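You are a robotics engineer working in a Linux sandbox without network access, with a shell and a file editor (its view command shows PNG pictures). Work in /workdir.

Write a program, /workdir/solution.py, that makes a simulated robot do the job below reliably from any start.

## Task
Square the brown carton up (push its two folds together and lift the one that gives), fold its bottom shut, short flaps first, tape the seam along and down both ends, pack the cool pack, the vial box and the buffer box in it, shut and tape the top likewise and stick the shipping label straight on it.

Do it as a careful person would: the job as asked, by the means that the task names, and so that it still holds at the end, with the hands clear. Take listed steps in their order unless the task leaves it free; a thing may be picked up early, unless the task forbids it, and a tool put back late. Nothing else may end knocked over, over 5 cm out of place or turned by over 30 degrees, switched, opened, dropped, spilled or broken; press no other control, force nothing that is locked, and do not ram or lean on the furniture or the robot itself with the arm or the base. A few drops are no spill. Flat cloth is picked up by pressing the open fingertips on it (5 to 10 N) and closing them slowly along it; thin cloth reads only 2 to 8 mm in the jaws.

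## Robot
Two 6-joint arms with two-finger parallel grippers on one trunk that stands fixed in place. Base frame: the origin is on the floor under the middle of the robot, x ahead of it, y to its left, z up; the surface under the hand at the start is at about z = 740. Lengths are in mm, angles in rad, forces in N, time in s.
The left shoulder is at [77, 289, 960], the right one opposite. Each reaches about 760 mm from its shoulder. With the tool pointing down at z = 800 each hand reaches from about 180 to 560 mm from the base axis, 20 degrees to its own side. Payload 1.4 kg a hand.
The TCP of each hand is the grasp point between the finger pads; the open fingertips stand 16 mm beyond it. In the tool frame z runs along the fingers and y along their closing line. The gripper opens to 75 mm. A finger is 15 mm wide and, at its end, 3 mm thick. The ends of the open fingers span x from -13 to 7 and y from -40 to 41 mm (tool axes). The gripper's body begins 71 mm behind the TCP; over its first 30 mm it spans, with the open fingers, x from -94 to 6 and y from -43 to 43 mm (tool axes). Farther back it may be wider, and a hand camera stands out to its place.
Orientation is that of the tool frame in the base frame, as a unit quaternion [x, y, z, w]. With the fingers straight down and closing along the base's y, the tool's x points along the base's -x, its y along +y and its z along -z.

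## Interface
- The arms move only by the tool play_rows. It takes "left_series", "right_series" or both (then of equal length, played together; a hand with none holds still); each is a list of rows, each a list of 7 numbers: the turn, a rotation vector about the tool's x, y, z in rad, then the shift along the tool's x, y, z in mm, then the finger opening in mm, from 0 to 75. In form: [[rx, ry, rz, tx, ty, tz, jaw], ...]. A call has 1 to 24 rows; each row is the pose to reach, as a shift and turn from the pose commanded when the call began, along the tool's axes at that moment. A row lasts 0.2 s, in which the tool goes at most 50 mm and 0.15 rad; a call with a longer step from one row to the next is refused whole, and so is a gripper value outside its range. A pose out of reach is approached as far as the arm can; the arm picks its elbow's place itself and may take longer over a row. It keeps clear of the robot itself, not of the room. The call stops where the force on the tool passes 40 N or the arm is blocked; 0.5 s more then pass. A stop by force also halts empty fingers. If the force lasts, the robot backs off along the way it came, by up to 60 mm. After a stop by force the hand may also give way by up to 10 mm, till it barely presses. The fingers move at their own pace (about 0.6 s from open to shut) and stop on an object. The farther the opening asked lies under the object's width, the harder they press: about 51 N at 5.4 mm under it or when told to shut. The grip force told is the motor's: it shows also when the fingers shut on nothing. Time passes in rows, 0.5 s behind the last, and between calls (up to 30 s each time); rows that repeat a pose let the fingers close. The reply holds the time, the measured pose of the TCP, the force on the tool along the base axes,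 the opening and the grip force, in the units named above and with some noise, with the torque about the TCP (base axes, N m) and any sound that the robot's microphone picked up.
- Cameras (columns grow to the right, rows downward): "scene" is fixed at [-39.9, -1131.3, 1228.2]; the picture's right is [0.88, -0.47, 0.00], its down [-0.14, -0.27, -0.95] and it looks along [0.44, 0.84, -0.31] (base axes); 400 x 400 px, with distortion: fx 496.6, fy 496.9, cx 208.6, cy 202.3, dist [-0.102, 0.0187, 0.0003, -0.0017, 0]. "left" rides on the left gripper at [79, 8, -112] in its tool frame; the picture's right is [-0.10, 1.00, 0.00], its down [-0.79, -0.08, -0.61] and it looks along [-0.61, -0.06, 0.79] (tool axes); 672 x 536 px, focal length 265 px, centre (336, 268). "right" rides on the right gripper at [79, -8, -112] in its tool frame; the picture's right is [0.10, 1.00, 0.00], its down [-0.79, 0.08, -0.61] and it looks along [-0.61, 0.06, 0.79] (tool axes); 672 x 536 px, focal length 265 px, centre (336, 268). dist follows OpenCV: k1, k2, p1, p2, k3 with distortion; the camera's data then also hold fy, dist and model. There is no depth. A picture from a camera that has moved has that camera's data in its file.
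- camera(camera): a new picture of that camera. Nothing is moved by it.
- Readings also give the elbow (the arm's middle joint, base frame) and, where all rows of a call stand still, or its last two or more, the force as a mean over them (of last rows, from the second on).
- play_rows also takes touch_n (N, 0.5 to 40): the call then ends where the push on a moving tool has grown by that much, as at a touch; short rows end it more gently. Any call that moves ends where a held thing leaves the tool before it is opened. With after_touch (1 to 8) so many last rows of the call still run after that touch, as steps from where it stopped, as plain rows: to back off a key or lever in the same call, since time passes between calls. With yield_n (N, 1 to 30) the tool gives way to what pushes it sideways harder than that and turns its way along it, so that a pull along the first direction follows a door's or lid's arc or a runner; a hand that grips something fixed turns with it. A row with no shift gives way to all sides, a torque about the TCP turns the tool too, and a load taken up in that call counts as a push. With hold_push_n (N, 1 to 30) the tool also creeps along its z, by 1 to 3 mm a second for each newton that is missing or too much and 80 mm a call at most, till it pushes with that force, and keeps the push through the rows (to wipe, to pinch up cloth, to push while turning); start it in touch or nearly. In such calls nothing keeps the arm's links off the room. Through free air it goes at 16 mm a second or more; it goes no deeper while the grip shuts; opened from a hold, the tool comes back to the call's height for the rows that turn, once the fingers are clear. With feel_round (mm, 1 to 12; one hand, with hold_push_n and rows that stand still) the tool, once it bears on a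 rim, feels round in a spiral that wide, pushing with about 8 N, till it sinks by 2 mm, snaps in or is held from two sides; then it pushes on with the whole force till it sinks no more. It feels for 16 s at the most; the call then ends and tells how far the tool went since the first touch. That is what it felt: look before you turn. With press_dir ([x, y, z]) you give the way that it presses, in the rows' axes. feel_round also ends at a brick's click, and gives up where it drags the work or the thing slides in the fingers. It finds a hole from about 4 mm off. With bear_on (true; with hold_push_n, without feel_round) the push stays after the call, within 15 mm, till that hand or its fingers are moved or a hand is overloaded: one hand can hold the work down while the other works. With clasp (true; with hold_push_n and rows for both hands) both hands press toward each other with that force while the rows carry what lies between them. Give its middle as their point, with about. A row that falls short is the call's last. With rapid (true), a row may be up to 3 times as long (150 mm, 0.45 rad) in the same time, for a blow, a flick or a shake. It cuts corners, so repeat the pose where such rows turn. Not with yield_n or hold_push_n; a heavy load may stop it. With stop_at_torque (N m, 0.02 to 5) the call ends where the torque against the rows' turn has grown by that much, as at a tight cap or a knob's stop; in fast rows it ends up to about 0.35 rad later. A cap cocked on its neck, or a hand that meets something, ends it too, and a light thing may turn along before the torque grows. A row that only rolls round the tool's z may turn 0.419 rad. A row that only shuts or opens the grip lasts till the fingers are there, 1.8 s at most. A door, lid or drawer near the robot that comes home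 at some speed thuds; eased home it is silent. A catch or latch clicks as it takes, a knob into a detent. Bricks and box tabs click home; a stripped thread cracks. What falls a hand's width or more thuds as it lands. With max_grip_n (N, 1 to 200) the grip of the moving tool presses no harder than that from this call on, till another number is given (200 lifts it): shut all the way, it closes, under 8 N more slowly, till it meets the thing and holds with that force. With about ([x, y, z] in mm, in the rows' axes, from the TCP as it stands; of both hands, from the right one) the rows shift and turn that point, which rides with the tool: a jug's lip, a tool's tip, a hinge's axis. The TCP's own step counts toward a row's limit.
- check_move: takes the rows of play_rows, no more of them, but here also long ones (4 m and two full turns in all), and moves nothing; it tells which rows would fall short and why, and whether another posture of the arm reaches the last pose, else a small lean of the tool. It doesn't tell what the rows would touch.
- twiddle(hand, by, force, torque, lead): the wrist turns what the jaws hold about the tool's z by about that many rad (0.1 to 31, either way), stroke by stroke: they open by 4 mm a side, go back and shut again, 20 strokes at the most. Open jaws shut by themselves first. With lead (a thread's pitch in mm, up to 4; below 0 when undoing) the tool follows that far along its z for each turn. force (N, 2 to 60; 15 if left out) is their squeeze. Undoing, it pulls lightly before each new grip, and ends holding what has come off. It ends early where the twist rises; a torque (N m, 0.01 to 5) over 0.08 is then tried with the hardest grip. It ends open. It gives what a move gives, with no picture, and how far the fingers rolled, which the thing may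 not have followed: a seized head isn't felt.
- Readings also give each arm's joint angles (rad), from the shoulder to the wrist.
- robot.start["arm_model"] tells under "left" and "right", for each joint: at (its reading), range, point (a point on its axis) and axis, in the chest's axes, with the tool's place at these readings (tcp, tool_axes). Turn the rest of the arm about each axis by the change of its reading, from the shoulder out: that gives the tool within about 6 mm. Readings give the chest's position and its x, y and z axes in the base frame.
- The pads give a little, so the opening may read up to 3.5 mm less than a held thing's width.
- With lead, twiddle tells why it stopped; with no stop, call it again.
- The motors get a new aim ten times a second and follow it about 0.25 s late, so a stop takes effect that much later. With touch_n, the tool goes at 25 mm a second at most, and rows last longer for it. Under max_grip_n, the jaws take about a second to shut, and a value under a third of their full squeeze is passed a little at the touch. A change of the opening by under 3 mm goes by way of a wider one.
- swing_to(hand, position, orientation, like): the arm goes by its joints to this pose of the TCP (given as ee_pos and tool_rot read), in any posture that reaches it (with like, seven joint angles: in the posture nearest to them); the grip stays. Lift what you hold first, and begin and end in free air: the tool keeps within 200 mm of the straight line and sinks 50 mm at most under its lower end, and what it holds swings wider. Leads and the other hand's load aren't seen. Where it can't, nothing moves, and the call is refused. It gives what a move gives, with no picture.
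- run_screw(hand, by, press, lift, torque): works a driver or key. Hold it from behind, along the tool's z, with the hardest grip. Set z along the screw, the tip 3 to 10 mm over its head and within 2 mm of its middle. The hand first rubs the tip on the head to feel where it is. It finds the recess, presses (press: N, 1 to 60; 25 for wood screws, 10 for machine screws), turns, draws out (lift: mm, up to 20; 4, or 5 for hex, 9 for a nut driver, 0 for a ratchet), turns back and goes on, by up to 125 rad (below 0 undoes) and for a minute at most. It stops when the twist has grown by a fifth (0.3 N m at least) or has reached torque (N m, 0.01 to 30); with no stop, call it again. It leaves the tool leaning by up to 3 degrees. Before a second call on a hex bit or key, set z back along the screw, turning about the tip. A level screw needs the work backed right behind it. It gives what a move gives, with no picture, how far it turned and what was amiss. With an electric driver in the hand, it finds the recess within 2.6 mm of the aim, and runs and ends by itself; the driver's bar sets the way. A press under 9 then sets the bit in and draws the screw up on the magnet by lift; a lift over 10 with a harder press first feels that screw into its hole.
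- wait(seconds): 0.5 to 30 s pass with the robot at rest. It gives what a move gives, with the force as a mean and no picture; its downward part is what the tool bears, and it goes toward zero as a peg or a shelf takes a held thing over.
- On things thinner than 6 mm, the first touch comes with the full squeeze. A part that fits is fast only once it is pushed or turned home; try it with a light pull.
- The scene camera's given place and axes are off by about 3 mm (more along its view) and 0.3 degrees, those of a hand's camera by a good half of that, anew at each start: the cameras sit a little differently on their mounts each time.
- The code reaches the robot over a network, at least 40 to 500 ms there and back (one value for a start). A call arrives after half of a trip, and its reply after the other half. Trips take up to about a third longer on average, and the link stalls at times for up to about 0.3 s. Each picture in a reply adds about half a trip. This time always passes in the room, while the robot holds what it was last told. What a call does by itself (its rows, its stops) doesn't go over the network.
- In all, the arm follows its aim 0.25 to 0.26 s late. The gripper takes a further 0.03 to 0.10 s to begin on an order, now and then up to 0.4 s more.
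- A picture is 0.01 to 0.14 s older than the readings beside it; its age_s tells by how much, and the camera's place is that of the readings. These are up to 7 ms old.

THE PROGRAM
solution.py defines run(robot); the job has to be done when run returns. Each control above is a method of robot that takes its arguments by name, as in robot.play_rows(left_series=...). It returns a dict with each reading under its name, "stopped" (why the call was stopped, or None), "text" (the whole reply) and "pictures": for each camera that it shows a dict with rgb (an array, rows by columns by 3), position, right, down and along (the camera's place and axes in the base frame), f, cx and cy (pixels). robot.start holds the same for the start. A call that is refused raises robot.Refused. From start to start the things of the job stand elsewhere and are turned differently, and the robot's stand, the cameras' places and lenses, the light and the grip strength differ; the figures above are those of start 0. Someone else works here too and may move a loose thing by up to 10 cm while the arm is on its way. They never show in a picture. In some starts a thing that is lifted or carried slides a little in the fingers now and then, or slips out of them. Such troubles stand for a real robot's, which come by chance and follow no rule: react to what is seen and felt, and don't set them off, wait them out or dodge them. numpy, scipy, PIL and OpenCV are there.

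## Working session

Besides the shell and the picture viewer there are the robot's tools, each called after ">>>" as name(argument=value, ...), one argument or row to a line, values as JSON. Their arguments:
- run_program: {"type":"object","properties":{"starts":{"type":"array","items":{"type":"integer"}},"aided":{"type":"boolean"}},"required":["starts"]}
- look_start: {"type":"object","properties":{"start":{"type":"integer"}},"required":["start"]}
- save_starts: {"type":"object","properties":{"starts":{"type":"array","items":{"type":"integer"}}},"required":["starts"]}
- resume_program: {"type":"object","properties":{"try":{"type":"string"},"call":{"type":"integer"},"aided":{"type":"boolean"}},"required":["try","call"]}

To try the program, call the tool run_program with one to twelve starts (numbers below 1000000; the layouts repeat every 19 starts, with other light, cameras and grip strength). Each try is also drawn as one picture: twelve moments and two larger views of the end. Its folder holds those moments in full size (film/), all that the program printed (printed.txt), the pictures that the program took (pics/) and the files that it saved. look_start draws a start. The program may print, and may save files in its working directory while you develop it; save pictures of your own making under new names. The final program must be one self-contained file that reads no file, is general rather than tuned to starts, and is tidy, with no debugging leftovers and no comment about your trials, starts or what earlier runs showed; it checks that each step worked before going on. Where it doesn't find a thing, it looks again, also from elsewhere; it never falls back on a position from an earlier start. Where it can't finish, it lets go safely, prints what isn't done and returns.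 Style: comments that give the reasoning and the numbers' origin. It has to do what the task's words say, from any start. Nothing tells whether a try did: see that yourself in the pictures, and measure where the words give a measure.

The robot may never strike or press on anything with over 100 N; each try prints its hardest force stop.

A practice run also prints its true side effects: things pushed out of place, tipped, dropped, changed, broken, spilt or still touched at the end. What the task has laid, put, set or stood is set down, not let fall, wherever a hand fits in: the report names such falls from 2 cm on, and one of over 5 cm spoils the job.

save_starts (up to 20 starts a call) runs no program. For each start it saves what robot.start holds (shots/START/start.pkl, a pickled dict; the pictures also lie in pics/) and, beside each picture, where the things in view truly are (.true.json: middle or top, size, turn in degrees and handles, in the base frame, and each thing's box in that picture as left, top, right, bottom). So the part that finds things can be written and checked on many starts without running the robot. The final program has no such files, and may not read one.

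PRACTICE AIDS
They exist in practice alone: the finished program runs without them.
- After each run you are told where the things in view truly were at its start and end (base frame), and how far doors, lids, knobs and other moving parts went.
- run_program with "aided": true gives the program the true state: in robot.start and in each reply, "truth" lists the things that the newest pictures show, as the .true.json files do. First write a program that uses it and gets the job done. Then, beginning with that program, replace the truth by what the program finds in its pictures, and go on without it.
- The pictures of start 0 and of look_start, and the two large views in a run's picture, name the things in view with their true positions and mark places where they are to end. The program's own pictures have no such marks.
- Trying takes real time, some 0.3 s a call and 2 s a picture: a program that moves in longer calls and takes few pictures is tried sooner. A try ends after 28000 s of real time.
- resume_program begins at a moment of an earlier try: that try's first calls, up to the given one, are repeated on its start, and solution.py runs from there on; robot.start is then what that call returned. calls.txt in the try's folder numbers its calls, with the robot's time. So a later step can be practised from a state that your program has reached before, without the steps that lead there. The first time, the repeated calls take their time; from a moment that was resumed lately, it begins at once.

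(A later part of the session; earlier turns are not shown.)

```bash
cd /workdir; wc -l src/*.py dev/*.py; cat src/a_motion.py
```

```text
   409 src/a_motion.py
   129 src/b_room.py
   156 src/c_sight.py
   208 src/d_shapes.py
   119 src/e_calibration.py
   111 src/f_finding.py
    26 dev/an1.py
    24 dev/an2.py
    49 dev/an3.py
    14 dev/an4.py
    56 dev/an5.py
    47 dev/an6.py
    36 dev/an7.py
    79 dev/an8.py
    80 dev/an9.py
     9 dev/crop.py
    44 dev/data.py
    70 dev/devlib.py
    33 dev/dry.py
    29 dev/e1.py
    45 dev/e10.py
    23 dev/e11.py
    10 dev/e12.py
    26 dev/e13.py
    12 dev/e14.py
     6 dev/e15.py
     6 dev/e16.py
     6 dev/e17.py
    11 dev/e18.py
    10 dev/e19.py
    26 dev/e2.py
    16 dev/e20.py
    16 dev/e21.py
    11 dev/e22.py
     9 dev/e23.py
    24 dev/e24.py
    18 dev/e25.py
     9 dev/e26.py
    16 dev/e27.py
    19 dev/e28.py
    16 dev/e29.py
    24 dev/e3.py
    10 dev/e30.py
    10 dev/e31.py
    10 dev/e32.py
    11 dev/e33.py
     9 dev/e34.py
     8 dev/e35.py
    16 dev/e36.py
    33 dev/e4.py
    11 dev/e40.py
    32 dev/e5.py
    33 dev/e6.py
    31 dev/e7.py
    11 dev/e8.py
    32 dev/e9.py
    41 dev/exp_cal.py
    35 dev/hand.py
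    47 dev/kin.py
    20 dev/kin0.py
     2 dev/lib.py
    10 dev/log.py
    18 dev/mont.py
   289 dev/steps.py
  2806 total
import itertools

import cv2
import numpy as np
from scipy import linalg, ndimage, sparse
from scipy.spatial.transform import Rotation

# ------------------------------------------------------------------ geometry

TABLE = 740.0
X, Y, Z = np.eye(3)
SIDE = {'left': 1.0, 'right': -1.0}
OTHER = {'left': 'right', 'right': 'left'}


class Failed(Exception):
    """A step did not work and cannot be mended where it stands."""


def vec(*values):
    return np.array(values, float)


def unit(v):
    v = np.asarray(v, float)
    return v / (np.linalg.norm(v, axis=-1, keepdims=True) + 1e-12)


def rx(a):
    c, s = np.cos(a), np.sin(a)
    return np.array([[1, 0, 0], [0, c, -s], [0, s, c]])


def ry(a):
    c, s = np.cos(a), np.sin(a)
    return np.array([[c, 0, s], [0, 1, 0], [-s, 0, c]])


def rz(a):
    c, s = np.cos(a), np.sin(a)
    return np.array([[c, -s, 0], [s, c, 0], [0, 0, 1]])


def rot(v):
    return cv2.Rodrigues(np.asarray(v, float))[0]


def rotvec(R):
    return Rotation.from_matrix(R).as_rotvec()


def wrap(a, period=2 * np.pi):
    return (a + period / 2) % period - period / 2


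rad, deg = np.radians, np.degrees


class Pose:
    """A rigid frame: origin p, axes in the columns of R."""

    def __init__(self, p=(0, 0, 0), R=np.eye(3)):
        self.p, self.R = np.array(p, float), np.array(R, float)

    def __matmul__(self, other):
        if isinstance(other, Pose):
            return Pose(self.p + self.R @ other.p, self.R @ other.R)
        return self.p + np.asarray(other, float) @ self.R.T

    def __add__(self, shift):
        return Pose(self.p + shift, self.R)

    def inv(self):
        return Pose(-self.R.T @ self.p, self.R.T)

    def turned(self, turn, about):
        Q = rot(turn)
        return Pose(about + Q @ (self.p - about), Q @ self.R)

    def toward(self, other, t):
        return Pose(self.p + t * (other.p - self.p), rot(t * rotvec(other.R @ self.R.T)) @ self.R)

    def gap(self, other):
        return np.linalg.norm(self.p - other.p), np.linalg.norm(rotvec(other.R @ self.R.T))

    @property
    def yaw(self):
        return np.arctan2(self.R[1, 0], self.R[0, 0])


def axes(z, x):
    """Tool axes with the fingers along z and the camera's side as near to x as can be."""
    z = unit(z)
    y = unit(np.cross(z, x))
    return np.column_stack([np.cross(y, z), y, z])


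DOWN = axes(-Z, -X)

# ---------------------------------------------------------------- kinematics
# Link lengths and joint ranges are those of robot.start["arm_model"] with all joints turned
# back to zero. Its third joint is fixed and left out here.

Q_LOW = vec(-2.583, -1.535, 0.035, -1.535, 0.035, -2.059)
Q_HIGH = vec(3.019, 2.059, 3.054, 1.535, 3.106, 2.059)
WRIST_TO_TCP = vec(44, 0, 166.3)


def arm_base(hand):
    return vec(60, 300 * SIDE[hand], 960)


def chain(hand, q):
    """Shoulder, elbow, wrist pitch joint and wrist centre, and the pose of the TCP."""
    s = SIDE[hand]
    R = rz(-s * q[0])
    points = [arm_base(hand) + 20 * R[:, 0]]
    for angle, link in zip(q[1:4], ((0, 0, 264), (-60, 0, 245), (0, 0, 74))):
        R = R @ ry(angle)
        points.append(points[-1] + R @ link)
    R = R @ rx(-s * q[4]) @ ry(q[5]) @ rx(s * np.pi / 2)
    return points, Pose(points[-1] + R @ WRIST_TO_TCP, R)


def forward(hand, q):
    return chain(hand, q)[1]


def inverse(hand, pose):
    """Joint angles in the elbow-up posture, or None where the pose is too far away."""
    s = SIDE[hand]
    w = pose.p - pose.R @ WRIST_TO_TCP - arm_base(hand)
    yaw = np.arctan2(w[1], w[0])
    M = rz(-yaw) @ pose.R @ rx(-s * np.pi / 2)
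    pitch = np.arctan2(-s * M[0, 1], -s * M[2, 1])
    x, z = np.hypot(w[0], w[1]) - 20 - 74 * np.sin(pitch), w[2] - 74 * np.cos(pitch)
    upper, fore = 264.0, np.hypot(60, 245)
    c = (x * x + z * z - upper ** 2 - fore ** 2) / (2 * upper * fore)
    if abs(c) > 1:
        return None
    bend = np.arccos(c)
    shoulder = np.arctan2(x, z) - np.arctan2(fore * np.sin(bend), upper + fore * c)
    elbow = bend + np.arctan2(60, 245)
    return vec(-s * yaw, shoulder, elbow, wrap(pitch - shoulder - elbow),
               np.arccos(np.clip(M[1, 1], -1, 1)), np.arctan2(-s * M[1, 0], s * M[1, 2]))


def joint_room(q):
    """How far (rad) the posture is from a joint's limit or from the stretched elbow."""
    if q is None:
        return -1.0
    return min((q - Q_LOW).min(), (Q_HIGH - q).min(), (q[2] - 0.24) / 2)


def jacobian(hand, q):
    """TCP shift (m) and turn (rad) for each joint's rad."""
    s = SIDE[hand]
    points, tcp = chain(hand, q)
    plane = rz(-s * q[0])
    joint_axes = [-s * Z] + [plane[:, 1]] * 3 + [-s * (plane @ ry(q[1:4].sum()))[:, 0], -s * tcp.R[:, 2]]
    origins = [arm_base(hand)] + points + [points[3]]
    a = np.array(joint_axes)
    return np.vstack([np.cross(a, (tcp.p - np.array(origins)) / 1000).T, a.T])


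def load_torque(hand, q, point, force):
    """Joint torques (N m) that a force (N) at a point makes."""
    J = jacobian(hand, q)
    return J[:3].T @ force + J[3:].T @ np.cross((point - forward(hand, q).p) / 1000, force)


def gravity_torque(hand, q):
    """Rough joint torques from the arm's own weight; the calibration fits their scale."""
    points, tcp = chain(hand, q)
    J = jacobian(hand, q)
    torque = np.zeros(6)
    for kg, place, joints in ((1.2, (points[0] + points[1]) / 2, 2), (1.0, (points[1] + points[2]) / 2, 3),
                              (0.45, points[3], 4), (0.4, points[3] + 30 * tcp.R[:, 2], 5),
                              (0.7, tcp @ (-40, 0, -85), 6)):
        force = -9.81 * kg * Z
        torque[:joints] += (J[:3].T @ force + J[3:].T @ np.cross((place - tcp.p) / 1000, force))[:joints]
    return torque


# Where a hand camera sits in its tool frame (the task's figures, to one more digit).
def camera_mount(hand):
    s = SIDE[hand]
    u, _, v = np.linalg.svd([[-0.0975 * s, -0.787, -0.6093], [0.9952, -0.077 * s, -0.0597 * s],
                             [0, -0.6122, 0.7907]])
    return Pose((79.2, 7.6 * s, -112.5), u @ v)


MOUNT = {hand: camera_mount(hand) for hand in SIDE}


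class ArmErrors:
    """How the true arm differs from its readings, in mm and mrad: the turn and shift of the
    camera on its mount and of the arm's foot, and for each joint an offset, a sag for each
    N m of weight, and a play toward the last motion and toward the weight."""

    def __init__(self, hand):
        self.hand, self.x = hand, np.zeros(36)

    def foot(self):
        return (Pose() + self.x[9:12]).turned(self.x[6:9] / 1000, arm_base(self.hand) + self.x[9:12])

    def slack(self, weight, lean):
        offset, sag, play, droop = self.x[12:].reshape(4, 6)
        return (offset + sag * weight + play * lean + droop * np.tanh(weight / 0.1)) / 1000

    def tool(self, q, lean=0.0, weight=None):
        weight = gravity_torque(self.hand, q) if weight is None else weight
        return self.foot() @ forward(self.hand, q + self.slack(weight, lean))

    def mount(self):
        nominal = MOUNT[self.hand]
        return Pose(nominal.p + self.x[3:6], rot(self.x[:3] / 1000) @ nominal.R)

    def joints(self, pose):
        """The readings at which the tool truly has this pose."""
        q = inverse(self.hand, self.foot().inv() @ pose)
        return None if q is None else q - self.slack(gravity_torque(self.hand, q), 0.0)


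# -------------------------------------------------------------------- motion

# Each joint comes to rest this far (rad) short of its aim, from friction.
FRICTION = vec(4.0, 12.0, 12.0, 8.0, 7.5, 6.5) / 1000
# The joints' stiffness (N m / rad), from the force readings against the lag behind the aim.
STIFFNESS = vec(80, 75, 80, 17, 13, 12)
OPEN = 75.0


class Arm:
    def __init__(self, hand, reply):
        self.hand, self.errors = hand, ArmErrors(hand)
        self.read(reply)
        self.aim = self.q.copy()        # joints of the commanded pose
        self.goal = self.q.copy()       # joints that the arm is meant to have
        self.lean = np.zeros(6)         # -1..1: the side on which each joint's friction is taken up
        self.bias = np.zeros(6)         # extra aim that makes up for loads
        self.jaw = float(np.clip(self.width, 0, OPEN))
        self.held = np.zeros((0, 4))    # balls, in the tool frame, that cover what the hand holds
        self.load = (0.0, np.zeros(3))  # its weight (N) and the place of that in the tool frame
        self.white = np.ones(3)         # the bare table's colour in this hand's camera

    def read(self, reply):
        get = lambda name: np.array(reply[f'{self.hand}_{name}'], float)
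        self.q = np.delete(get('joint angles'), 2)
        self.force, self.torque = get('ft_force'), get('ft_torque')
        if f'{self.hand}_mean force' in reply:
            self.force = get('mean force')
        self.width, self.grip = float(get('width')), float(get('grip_force'))

    @property
    def pose(self):
        return self.errors.tool(self.q, self.lean)

    @property
    def meant(self):
        return self.errors.tool(self.goal)

    def room(self, pose):
        return joint_room(self.errors.joints(pose))

    def eased(self, pose, room=0.08):
        """The pose, with the wrist leaned toward the shoulder as far as reaching it needs."""
        axis = unit(np.cross(pose.p - arm_base(self.hand), Z))
        for lean in rad(np.arange(0, 61, 4)):
            leaned = pose.turned(axis * lean, pose.p)
            if self.room(leaned) > room:
                return leaned
        return pose

    def burden(self, q):
        """The joint torques from what the hand holds."""
        return load_torque(self.hand, q, forward(self.hand, q) @ self.load[1], -self.load[0] * Z)

    def effort(self, q, force, at=(0, 0, 0)):
        """The extra aim with which the tool's point `at` exerts a force (N) without giving way."""
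        return load_torque(self.hand, q, forward(self.hand, q) @ at, np.asarray(force, float)) / STIFFNESS

    def line(self, poses, step=30.0, turn=0.11):
        """Joint rows that take the tool straight from pose to pose."""
        rows, last = [], self.meant
        for pose in poses:
            far, angle = last.gap(pose)
            n = max(1, int(np.ceil(max(far / step, angle / turn) - 1e-6)))
            for t in np.arange(1, n + 1) / n:
                q = self.errors.joints(last.toward(pose, t))
                if joint_room(q) < 0:
                    raise Failed(f'the {self.hand} arm does not reach {np.round(pose.p)}')
                rows.append(q)
            last = pose
        return rows

    def arc(self, pose):
        """Joint rows that take the tool to a pose by turning all joints evenly."""
        q = self.errors.joints(pose)
        if joint_room(q) < 0:
            raise Failed(f'the {self.hand} arm does not reach {np.round(pose.p)}')
        n = max(1, int(np.ceil(np.abs(q - self.goal).max() / 0.1)))
        return list(np.linspace(self.goal, q, n + 1)[1:])


class Body:
    """Both arms, moved in true coordinates."""

    def __init__(self, robot):
        self.robot = robot
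        self.arms = {hand: Arm(hand, robot.start) for hand in SIDE}
        self.left, self.right = self.arms['left'], self.arms['right']
        self.reply = robot.start
        self.things = {}                # obstacles by name

    def take(self, reply):
        self.reply = reply
        for arm in self.arms.values():
            arm.read(reply)
        return reply

    def anchor(self, arm):
        """The commanded pose is not among the readings, so command the present one anew."""
        pose = forward(arm.hand, arm.q)
        self.take(self.robot.swing_to(
            hand=arm.hand, position=pose.p.tolist(), like=np.insert(arm.q, 2, 0).tolist(),
            orientation=Rotation.from_matrix(pose.R).as_quat().tolist()))
        arm.aim = inverse(arm.hand, pose)
        arm.goal, arm.lean, arm.bias = arm.aim.copy(), np.zeros(6), np.zeros(6)

    def play(self, paths, jaws=None, biases=None, **options):
        """Plays joint rows ({arm: rows}) together. jaws gives an arm's opening and biases its
        load allowance, as one value or one for each row. Returns why it stopped, or None."""
        count = max(len(rows) for rows in paths.values())

        def per_row(values, dims):
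            values = np.array(values, float)
            values = values[None] if values.ndim < dims else values
            at = np.linspace(0, len(values) - 1, count) if len(values) > 1 else np.zeros(count)
            low = np.floor(at).astype(int)
            part = (at - low).reshape((-1,) + (1,) * (dims - 1))
            return values[low] * (1 - part) + values[np.minimum(low + 1, len(values) - 1)] * part

        plans = {}
        for arm, rows in paths.items():
            goals = per_row(rows, 2)
            jaw = per_row((jaws or {}).get(arm, arm.jaw), 1)
            bias = per_row((biases or {}).get(arm, arm.bias), 2)
            lean, last, plan = arm.lean, arm.goal, [np.r_[arm.aim, arm.goal, arm.lean, arm.bias, arm.jaw]]
            for goal, extra, opening in zip(goals, bias, jaw):
                lean = np.clip(lean + (goal - last) / 0.002, -1, 1)
                aim = np.clip(goal + FRICTION * lean + extra, Q_LOW + 0.002, Q_HIGH - 0.002)
                plan.append(np.r_[aim, goal, lean, extra, opening])
                last = goal
            plans[arm] = np.array(plan)

        # Split any row that would pass the limits of 50 mm and 0.15 rad.
        steps = {arm: [] for arm in plans}
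        for i in range(count):
            gaps = [forward(arm.hand, plan[i, :6]).gap(forward(arm.hand, plan[i + 1, :6]))
                    for arm, plan in plans.items()]
            n = int(np.max(np.array(gaps) / (46, 0.138))) + 1
            for arm, plan in plans.items():
                part = np.linspace(plan[i], plan[i + 1], n + 1)[1:]
                part[:, 24] = plan[i + 1, 24]
                steps[arm] += list(part)

        total = len(next(iter(steps.values())))
        for part in np.array_split(np.arange(total), -(-total // 24)):
            series = {}
            for arm in plans:
                start = forward(arm.hand, arm.aim).inv()
                rows = [(start @ forward(arm.hand, steps[arm][i][:6]), steps[arm][i][24]) for i in part]
                series[arm.hand + '_series'] = [[*map(float, rotvec(pose.R)), *map(float, pose.p), float(jaw)]
                                                for pose, jaw in rows]
            reply = self.take(self.robot.play_rows(**series, **options))
            for arm in plans:
                last = steps[arm][part[-1]]
                arm.aim, arm.goal, arm.lean, arm.bias = last[:24].reshape(4, 6).copy()
                arm.jaw = last[24]
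            why = reply['stopped'] or next((key for key in reply if 'out of reach' in key), None)
            if why:
                for arm in plans:
                    self.anchor(arm)
                return why
        return None

    def move(self, arm, *poses, step=30.0, turn=0.11, jaw=None, **options):
        jaws = None if jaw is None else {arm: jaw}
        return self.play({arm: arm.line(poses, step, turn)}, jaws, **options)

    def swing(self, arm, pose, jaw=None):
        return self.play({arm: arm.arc(pose)}, None if jaw is None else {arm: jaw})

    def fingers(self, arm, jaw, rows=3, **options):
        return self.play({arm: [arm.goal] * rows}, {arm: jaw}, **options)

    def settle(self, *arms, within=1.2, tries=3):
        """In free air: take up what friction and load have left of the way to the goal."""
        for _ in range(tries):
            off = [arm for arm in arms if max(arm.pose.gap(arm.meant) / vec(within, within / 120)) > 1]
            if not off:
                return
            for arm in off:
                miss = arm.goal - arm.q
                lean = np.where(np.abs(miss) > 0.0015, np.sign(miss), arm.lean)
                arm.bias = arm.bias + np.where(lean * arm.lean > 0.5, miss, 0.5 * miss)
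                arm.lean = lean
            self.play({arm: [arm.goal] * 2 for arm in off})
```

```bash
cd /workdir; cat src/b_room.py src/c_sight.py
```

```text
# ----------------------------------------------------------------- clearance

def finger_corners(jaw, side):
    """A finger is a pyramid: 16 x 3 mm at its end, 96 x 33 mm at its root, 82 mm farther back."""
    return np.array([(x, side * (jaw / 2 + y), z) for z, back, thick in ((16, -10, 3), (-66, -90, 33))
                     for x in (back, 6) for y in (0, thick)], float)


def corners(low, high):
    return np.array(list(itertools.product(*zip(low, high))), float)


def balls_along(a, b, radius):
    count = int(np.linalg.norm(b - a) / 30) + 2
    return np.c_[np.linspace(a, b, count), np.full(count, radius)]


def hand_balls(jaw):
    """Balls (x, y, z, radius) in the tool frame that cover fingers, rails, housing and camera."""
    ends = np.vstack([finger_corners(jaw, side).reshape(2, 4, 3).transpose(1, 0, 2) for side in (-1, 1)])
    rails = [balls_along(vec(x, -40, -78), vec(x, 40, -78), 12) for x in (-80, -42, -4)]
    return np.vstack([balls_along(tip, root, 1) for tip, root in ends] + rails + [
        balls_along(vec(-44, 0, -110), vec(-44, 0, -175), 35), balls_along(vec(0, 0, -135), vec(55, 0, -135), 13),
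        [(84, 0, -122, 31)]])


def placed(pose, balls):
    return np.c_[pose @ balls[:, :3], balls[:, 3]]


def link_balls(hand, q):
    """Balls that cover the upper arm, the forearm, the wrist and the motor that stands out of it."""
    (shoulder, elbow, pitch, wrist), _ = chain(hand, q)
    plane = rz(-SIDE[hand] * q[0])
    knee = pitch - 245 * (plane @ ry(q[1] + q[2]))[:, 2]
    motor = wrist - 60 * (plane @ ry(q[1:4].sum()))[:, 0]
    return np.vstack([balls_along(shoulder, elbow, 42), balls_along(elbow, knee, 45), balls_along(knee, pitch, 36),
                      balls_along(pitch, wrist, 40), [(*motor, 36)]])


def arm_balls(arm, q, jaw=None):
    """The arm at these readings, with what it holds."""
    hand = np.vstack([hand_balls(arm.jaw if jaw is None else jaw), arm.held])
    return np.vstack([placed(arm.errors.foot(), link_balls(arm.hand, q)), placed(arm.errors.tool(q), hand)])


def ball_gap(a, b):
    return (np.linalg.norm(a[:, None, :3] - b[None, :, :3], axis=2) - a[:, None, 3] - b[None, :, 3]).min()


class Block:
    """A box-shaped obstacle, between two corners given in its own frame."""

    def __init__(self, frame, low, high):
        self.frame, self.low, self.high = frame, vec(*low), vec(*high)

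    def gap(self, balls):
        points = self.frame.inv() @ balls[:, :3]
        out = np.maximum(self.low - points, points - self.high)
        return (np.linalg.norm(np.maximum(out, 0), axis=1) + np.minimum(out.max(axis=1), 0) - balls[:, 3]).min()

    def corners(self):
        return self.frame @ corners(self.low, self.high)


TABLE_TOP = Block(Pose(), (140, -2000, 0), (2000, 2000, TABLE))
PLATFORM = Block(Pose(), (-100, -380, 855), (130, 380, 893))
# Till the table has been surveyed: things up to 90 mm high anywhere, and a leaflet that leans
# back by 28 degrees from a line 520 mm ahead.
UNSEEN = {'things': Block(Pose(), (140, -2000, 0), (2000, 2000, TABLE + 90)),
          'leaflet': Block(Pose((520, 0, TABLE), ry(rad(28))), (0, -2000, -100), (500, 2000, 330))}


def clearance(body, arm, q, jaw=None, skip=()):
    """The least gap (mm) to the table, the things on it and the robot's other parts. The
    robot's own guard stops an arm about 30 mm before this model of the other one."""
    balls = arm_balls(arm, q, jaw)
    other = body.arms[OTHER[arm.hand]]
    blocks = [TABLE_TOP, PLATFORM] + [block for name, block in body.things.items() if name not in skip]
    return min(min(block.gap(balls[4:]) for block in blocks), ball_gap(balls, arm_balls(other, other.goal)) - 30)


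def rest_pose(hand):
    return Pose((330, 420 * SIDE[hand], 1020), ry(-rad(28)) @ DOWN)


def route(body, arm, pose, jaw=None, margin=20.0):
    """Joint rows to a pose through free air: direct, or by way of raised poses. Near its ends
    the way may be as tight as the ends themselves."""
    start, end = arm.goal, arm.errors.joints(pose)
    if joint_room(end) < 0:
        raise Failed(f'the {arm.hand} arm does not reach {np.round(pose.p)}')
    jaw = max(arm.jaw, jaw or 0)

    def raised(q, rise):
        return arm.errors.joints(arm.eased(arm.errors.tool(q) + rise * Z))

    def rows(stops):
        return np.vstack([np.linspace(a, b, int(np.abs(b - a).max() / 0.1) + 2)[1:] for a, b in zip(stops, stops[1:])])

    rest = arm.errors.joints(rest_pose(arm.hand))
    ways = [[]] + [way for rise in (60, 130, 200) for way in (
        [raised(end, rise)], [raised(start, rise)], [raised(start, rise), raised(end, rise)])]
    ways += [[rest], [raised(start, 100), rest, raised(end, 100)]]
    tight = [clearance(body, arm, q, jaw) - 3 for q in (start, end)]
    best = None
    for way in ways:
        if any(joint_room(q) < 0.02 for q in way):
            continue
        path = rows([start] + way + [end])
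        spare = min(clearance(body, arm, q, jaw)
                    - min(margin, tight[0] + 40 * np.abs(q - start).max(), tight[1] + 40 * np.abs(q - end).max())
                    for q in path)
        if best is None or spare > best[0]:
            best = spare, path
        if spare >= 0:
            break
    if best[0] < -0.75 * margin:
        raise Failed(f'the {arm.hand} arm finds no free way to {np.round(pose.p)}')
    return list(best[1])


def travel(body, arm, pose, jaw=None):
    """Takes a hand through free air to a pose."""
    why = body.play({arm: route(body, arm, pose, jaw)}, None if jaw is None else {arm: jaw})
    if why:
        raise Failed(f'the {arm.hand} arm was stopped on its way: {why}')


# ------------------------------------------------------------------ pictures

WIDE, HIGH = 672, 536
CENTRE = vec(WIDE - 1, HIGH - 1) / 2


def least(*images):
    return np.minimum.reduce(images)


# Colours as r = log(red / green), b = log(blue / green) and v = log(green), less those of the
# bare table in the same camera, which takes out the light's cast. Cardboard is at r, b =
# (0.18, -0.22), tape (0.38, -0.65), the gun's red (1.0, 0), the cool pack (-0.55, 0.52), the
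# buffer box (0.08, -0.6), the vial box's stripe (0.3, 0.65), white and grey (-0.03, 0.08).
COLOURS = {
    'card': (lambda r, b, v: least((r - b - 0.1) / 0.2, (b + 4 * r + 0.05) / 0.3, (0.1 - b) / 0.2), (1, 0, -1)),
    'tape': (lambda r, b, v: least((r - b - 0.42) / 0.2, (-b - 0.2) / 0.15, (r - 0.15) / 0.1), (1, 0, -1.5)),
    'red': (lambda r, b, v: least((r + 0.7 * b - 0.15) / 0.3, (r - b - 0.1) / 0.3), (0.5, -1, 0.5)),
    'blue': (lambda r, b, v: least((b - r - 0.3) / 0.4, (-r - 0.05) / 0.2), (-1, 0, 1)),
    'yellow': (lambda r, b, v: least((-b - 0.2) / 0.2, (-b - 3 * r - 0.02) / 0.15), (-1, 2, -1)),
    'purple': (lambda r, b, v: least((b - 0.22) / 0.2, (r - 0.02) / 0.1), (0.5, -1, 0.5)),
    'white': (lambda r, b, v: least((b - r - 0.02) / 0.07, (r + 0.25) / 0.1), (-1, 0, 1)),
    'paper': (lambda r, b, v: least((b - r - 0.02) / 0.07, (v + 0.8) / 0.4), (-0.6, 0, 1)),
    'dark': (lambda r, b, v: least((-v - 0.8) / 0.4, (0.35 - r + b) / 0.2), (0, -1, 0)),
    'table': (lambda r, b, v: least((0.09 - np.abs(r - b - 0.02)) / 0.04, (v + 1.3) / 0.3), (1, 0, -1)),
}


class View:
    """A hand camera's picture. Its pose is worked out from the arm's readings anew each time,
    so that it gains from a later calibration."""

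    def __init__(self, body, arm, picture):
        self.arm, self.rgb, self.f = arm, np.asarray(picture['rgb']), float(picture['f'])
        u, _, v = np.linalg.svd(np.column_stack([picture['right'], picture['down'], picture['along']]))
        self.q = inverse(arm.hand, Pose(picture['position'], u @ v) @ MOUNT[arm.hand].inv())
        self.lean, self.weight = arm.lean.copy(), gravity_torque(arm.hand, self.q) + arm.burden(self.q)
        self.tones = {}
        self.update()
        self.hidden = self.robot_mask(body)

    def update(self):
        self.tool = self.arm.errors.tool(self.q, self.lean, self.weight)
        self.pose = self.tool @ self.arm.errors.mount()

    def project(self, points, pose=None):
        pose = pose or self.pose
        local = (points - pose.p) @ pose.R
        return local[..., :2] / np.maximum(local[..., 2:], 5) * self.f + CENTRE

    def depth(self, points):
        return (points - self.pose.p) @ self.pose.R[:, 2]

    def rays(self, pixels):
        return unit(np.c_[(pixels - CENTRE) / self.f, np.ones(len(pixels))])

    def robot_mask(self, body):
        mask = np.zeros((HIGH, WIDE), np.uint8)
        jaw = self.arm.width
        parts = [finger_corners(jaw, -1), finger_corners(jaw, 1), corners((-94, -45, -101), (3, 45, -72))]
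        parts += [corners((-92, -jaw / 2 - 26, -78), (0, jaw / 2 + 26, -68)), corners((-80, -34, -160), (-6, 34, -100))]
        for part in parts:
            cv2.fillConvexPoly(mask, cv2.convexHull(self.project(self.tool @ part).astype(np.int32)), 1)
        other = body.arms[OTHER[self.arm.hand]]
        balls = np.vstack([arm_balls(other, other.q), link_balls(self.arm.hand, self.q)[:-5]])
        balls = balls[self.depth(balls[:, :3]) > balls[:, 3] + 20]
        for ball, (u, v) in zip(balls, self.project(balls[:, :3])):
            size = self.f * max(ball[3], 14) * np.linalg.norm(ball[:3] - self.pose.p) / self.depth(ball[:3]) ** 2
            cv2.circle(mask, (int(u), int(v)), int(size), 1, -1)
        return cv2.dilate(mask, np.ones((9, 9))) > 0

    def tone(self, name):
        """Two images of a colour: how sure each pixel is to have it (0 to 1), and a contrast that
        is linear in the light, so that its steepest fall lies truly on the outline."""
        if name not in self.tones:
            light = cv2.GaussianBlur(self.rgb.astype(np.float32), (0, 0), 0.7) + 6
            light /= self.arm.white.astype(np.float32)
            red, green, blue = np.moveaxis(np.log(light), 2, 0)
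            sure, mix = COLOURS[name]
            self.tones[name] = (np.clip(sure(red - green, blue - green, green), 0, 1).astype(np.float32),
                                light @ np.float32(mix))
        return self.tones[name]

    def sample(self, image, points):
        """The image's values where these points are, and whether each of them is in sight."""
        pixels = self.project(points).astype(np.float32)
        free = cv2.remap((~self.hidden).astype(np.uint8), pixels, None, cv2.INTER_NEAREST) > 0
        return cv2.remap(image, pixels, None, cv2.INTER_LINEAR), free & (self.depth(points) > 20)


def snap_view(body, arm):
    return View(body, arm, body.robot.camera(camera=arm.hand)['pictures'][arm.hand])


def aimed(arm, eye, target, roll=0.0, pixel=(336, 140)):
    """The tool pose with the camera at `eye` and the target at a pixel that the fingers leave free."""
    mount = arm.errors.mount()
    ray = mount.R @ unit((pixel[0] - 336, pixel[1] - 268, 265))
    sight = unit(np.subtract(target, eye))
    R = rot(sight * roll) @ axes(sight, -Z - 0.2 * X) @ axes(ray, X).T
    return Pose(eye - R @ mount.p, R)


def survey_poses(body, arm):
    """Views of the middle and of this arm's side of the table, with the joints spread as far
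    as can be, since the calibration learns each joint's error from its changes."""
    chance = np.random.default_rng(0)
    chosen = []
    spots = [(420, -20)] * 6 + [(500, 60)] * 3 + [(440, 220)] * 2 + [(470, 360)] * 3 + [(380, 500)] * 2
    for x, y in spots:
        target, options = vec(x, y * SIDE[arm.hand], TABLE), []
        while len(options) < 14:
            eye = target + chance.uniform((-250, -280, 200), (60, 280, 360))
            pose = aimed(arm, eye, target, chance.uniform(-2, 2), chance.uniform((290, 110), (380, 170)))
            q = arm.errors.joints(pose)
            # With the upper arm leaning far back, the elbow would meet the robot's own body.
            if joint_room(q) > 0.2 and q[1] > -0.6 and clearance(body, arm, q, OPEN) > 30:
                options.append((min([np.linalg.norm(q - other) for other, _ in chosen], default=0), q, pose))
        chosen.append(max(options, key=lambda option: option[0])[1:])
    tour, here = [], arm.goal
    while chosen:
        here, pose = chosen.pop(int(np.argmin([np.abs(q - here).max() for q, _ in chosen])))
        tour.append(pose)
    return tour


def plane(frame, low, high, step=2.0):
    """A grid of points in a frame's xy plane."""
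    x, y = np.meshgrid(np.arange(low[0], high[0], step), np.arange(low[1], high[1], step), indexing='ij')
    return frame @ np.dstack([x, y, np.zeros_like(x)])


def whole_table(height=0.0):
    return plane(Pose((0, 0, TABLE + height)), (130, -760), (800, 720))


def vote(views, colour, points):
    """At each point, the share of the views that show the colour there (0 where none sees it)."""
    total, count = np.zeros((2,) + points.shape[:2])
    for view in views:
        sure, seen = view.sample(view.tone(colour)[0], points)
        weight = seen / np.linalg.norm(points - view.pose.p, axis=2) ** 2
        total, count = total + sure * weight, count + weight
    return total / np.maximum(count, 1e-12)


def balance(arm, views):
    """Takes the table's colour in this camera from the brightest of what lies before the robot."""
    grid = plane(Pose((0, 0, TABLE)), (280, -500), (520, 280), 6)
    samples = [view.sample(view.rgb, grid) for view in views if view.arm is arm]
    light = np.vstack([colours[seen] for colours, seen in samples]) + 6.0
    low, high = np.percentile(light[:, 2], (65, 92))
    light = light[(light[:, 2] >= low) & (light[:, 2] <= high)]
    arm.white = np.median(light / light[:, 1:2], axis=0) * np.median(light[:, 1])
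```

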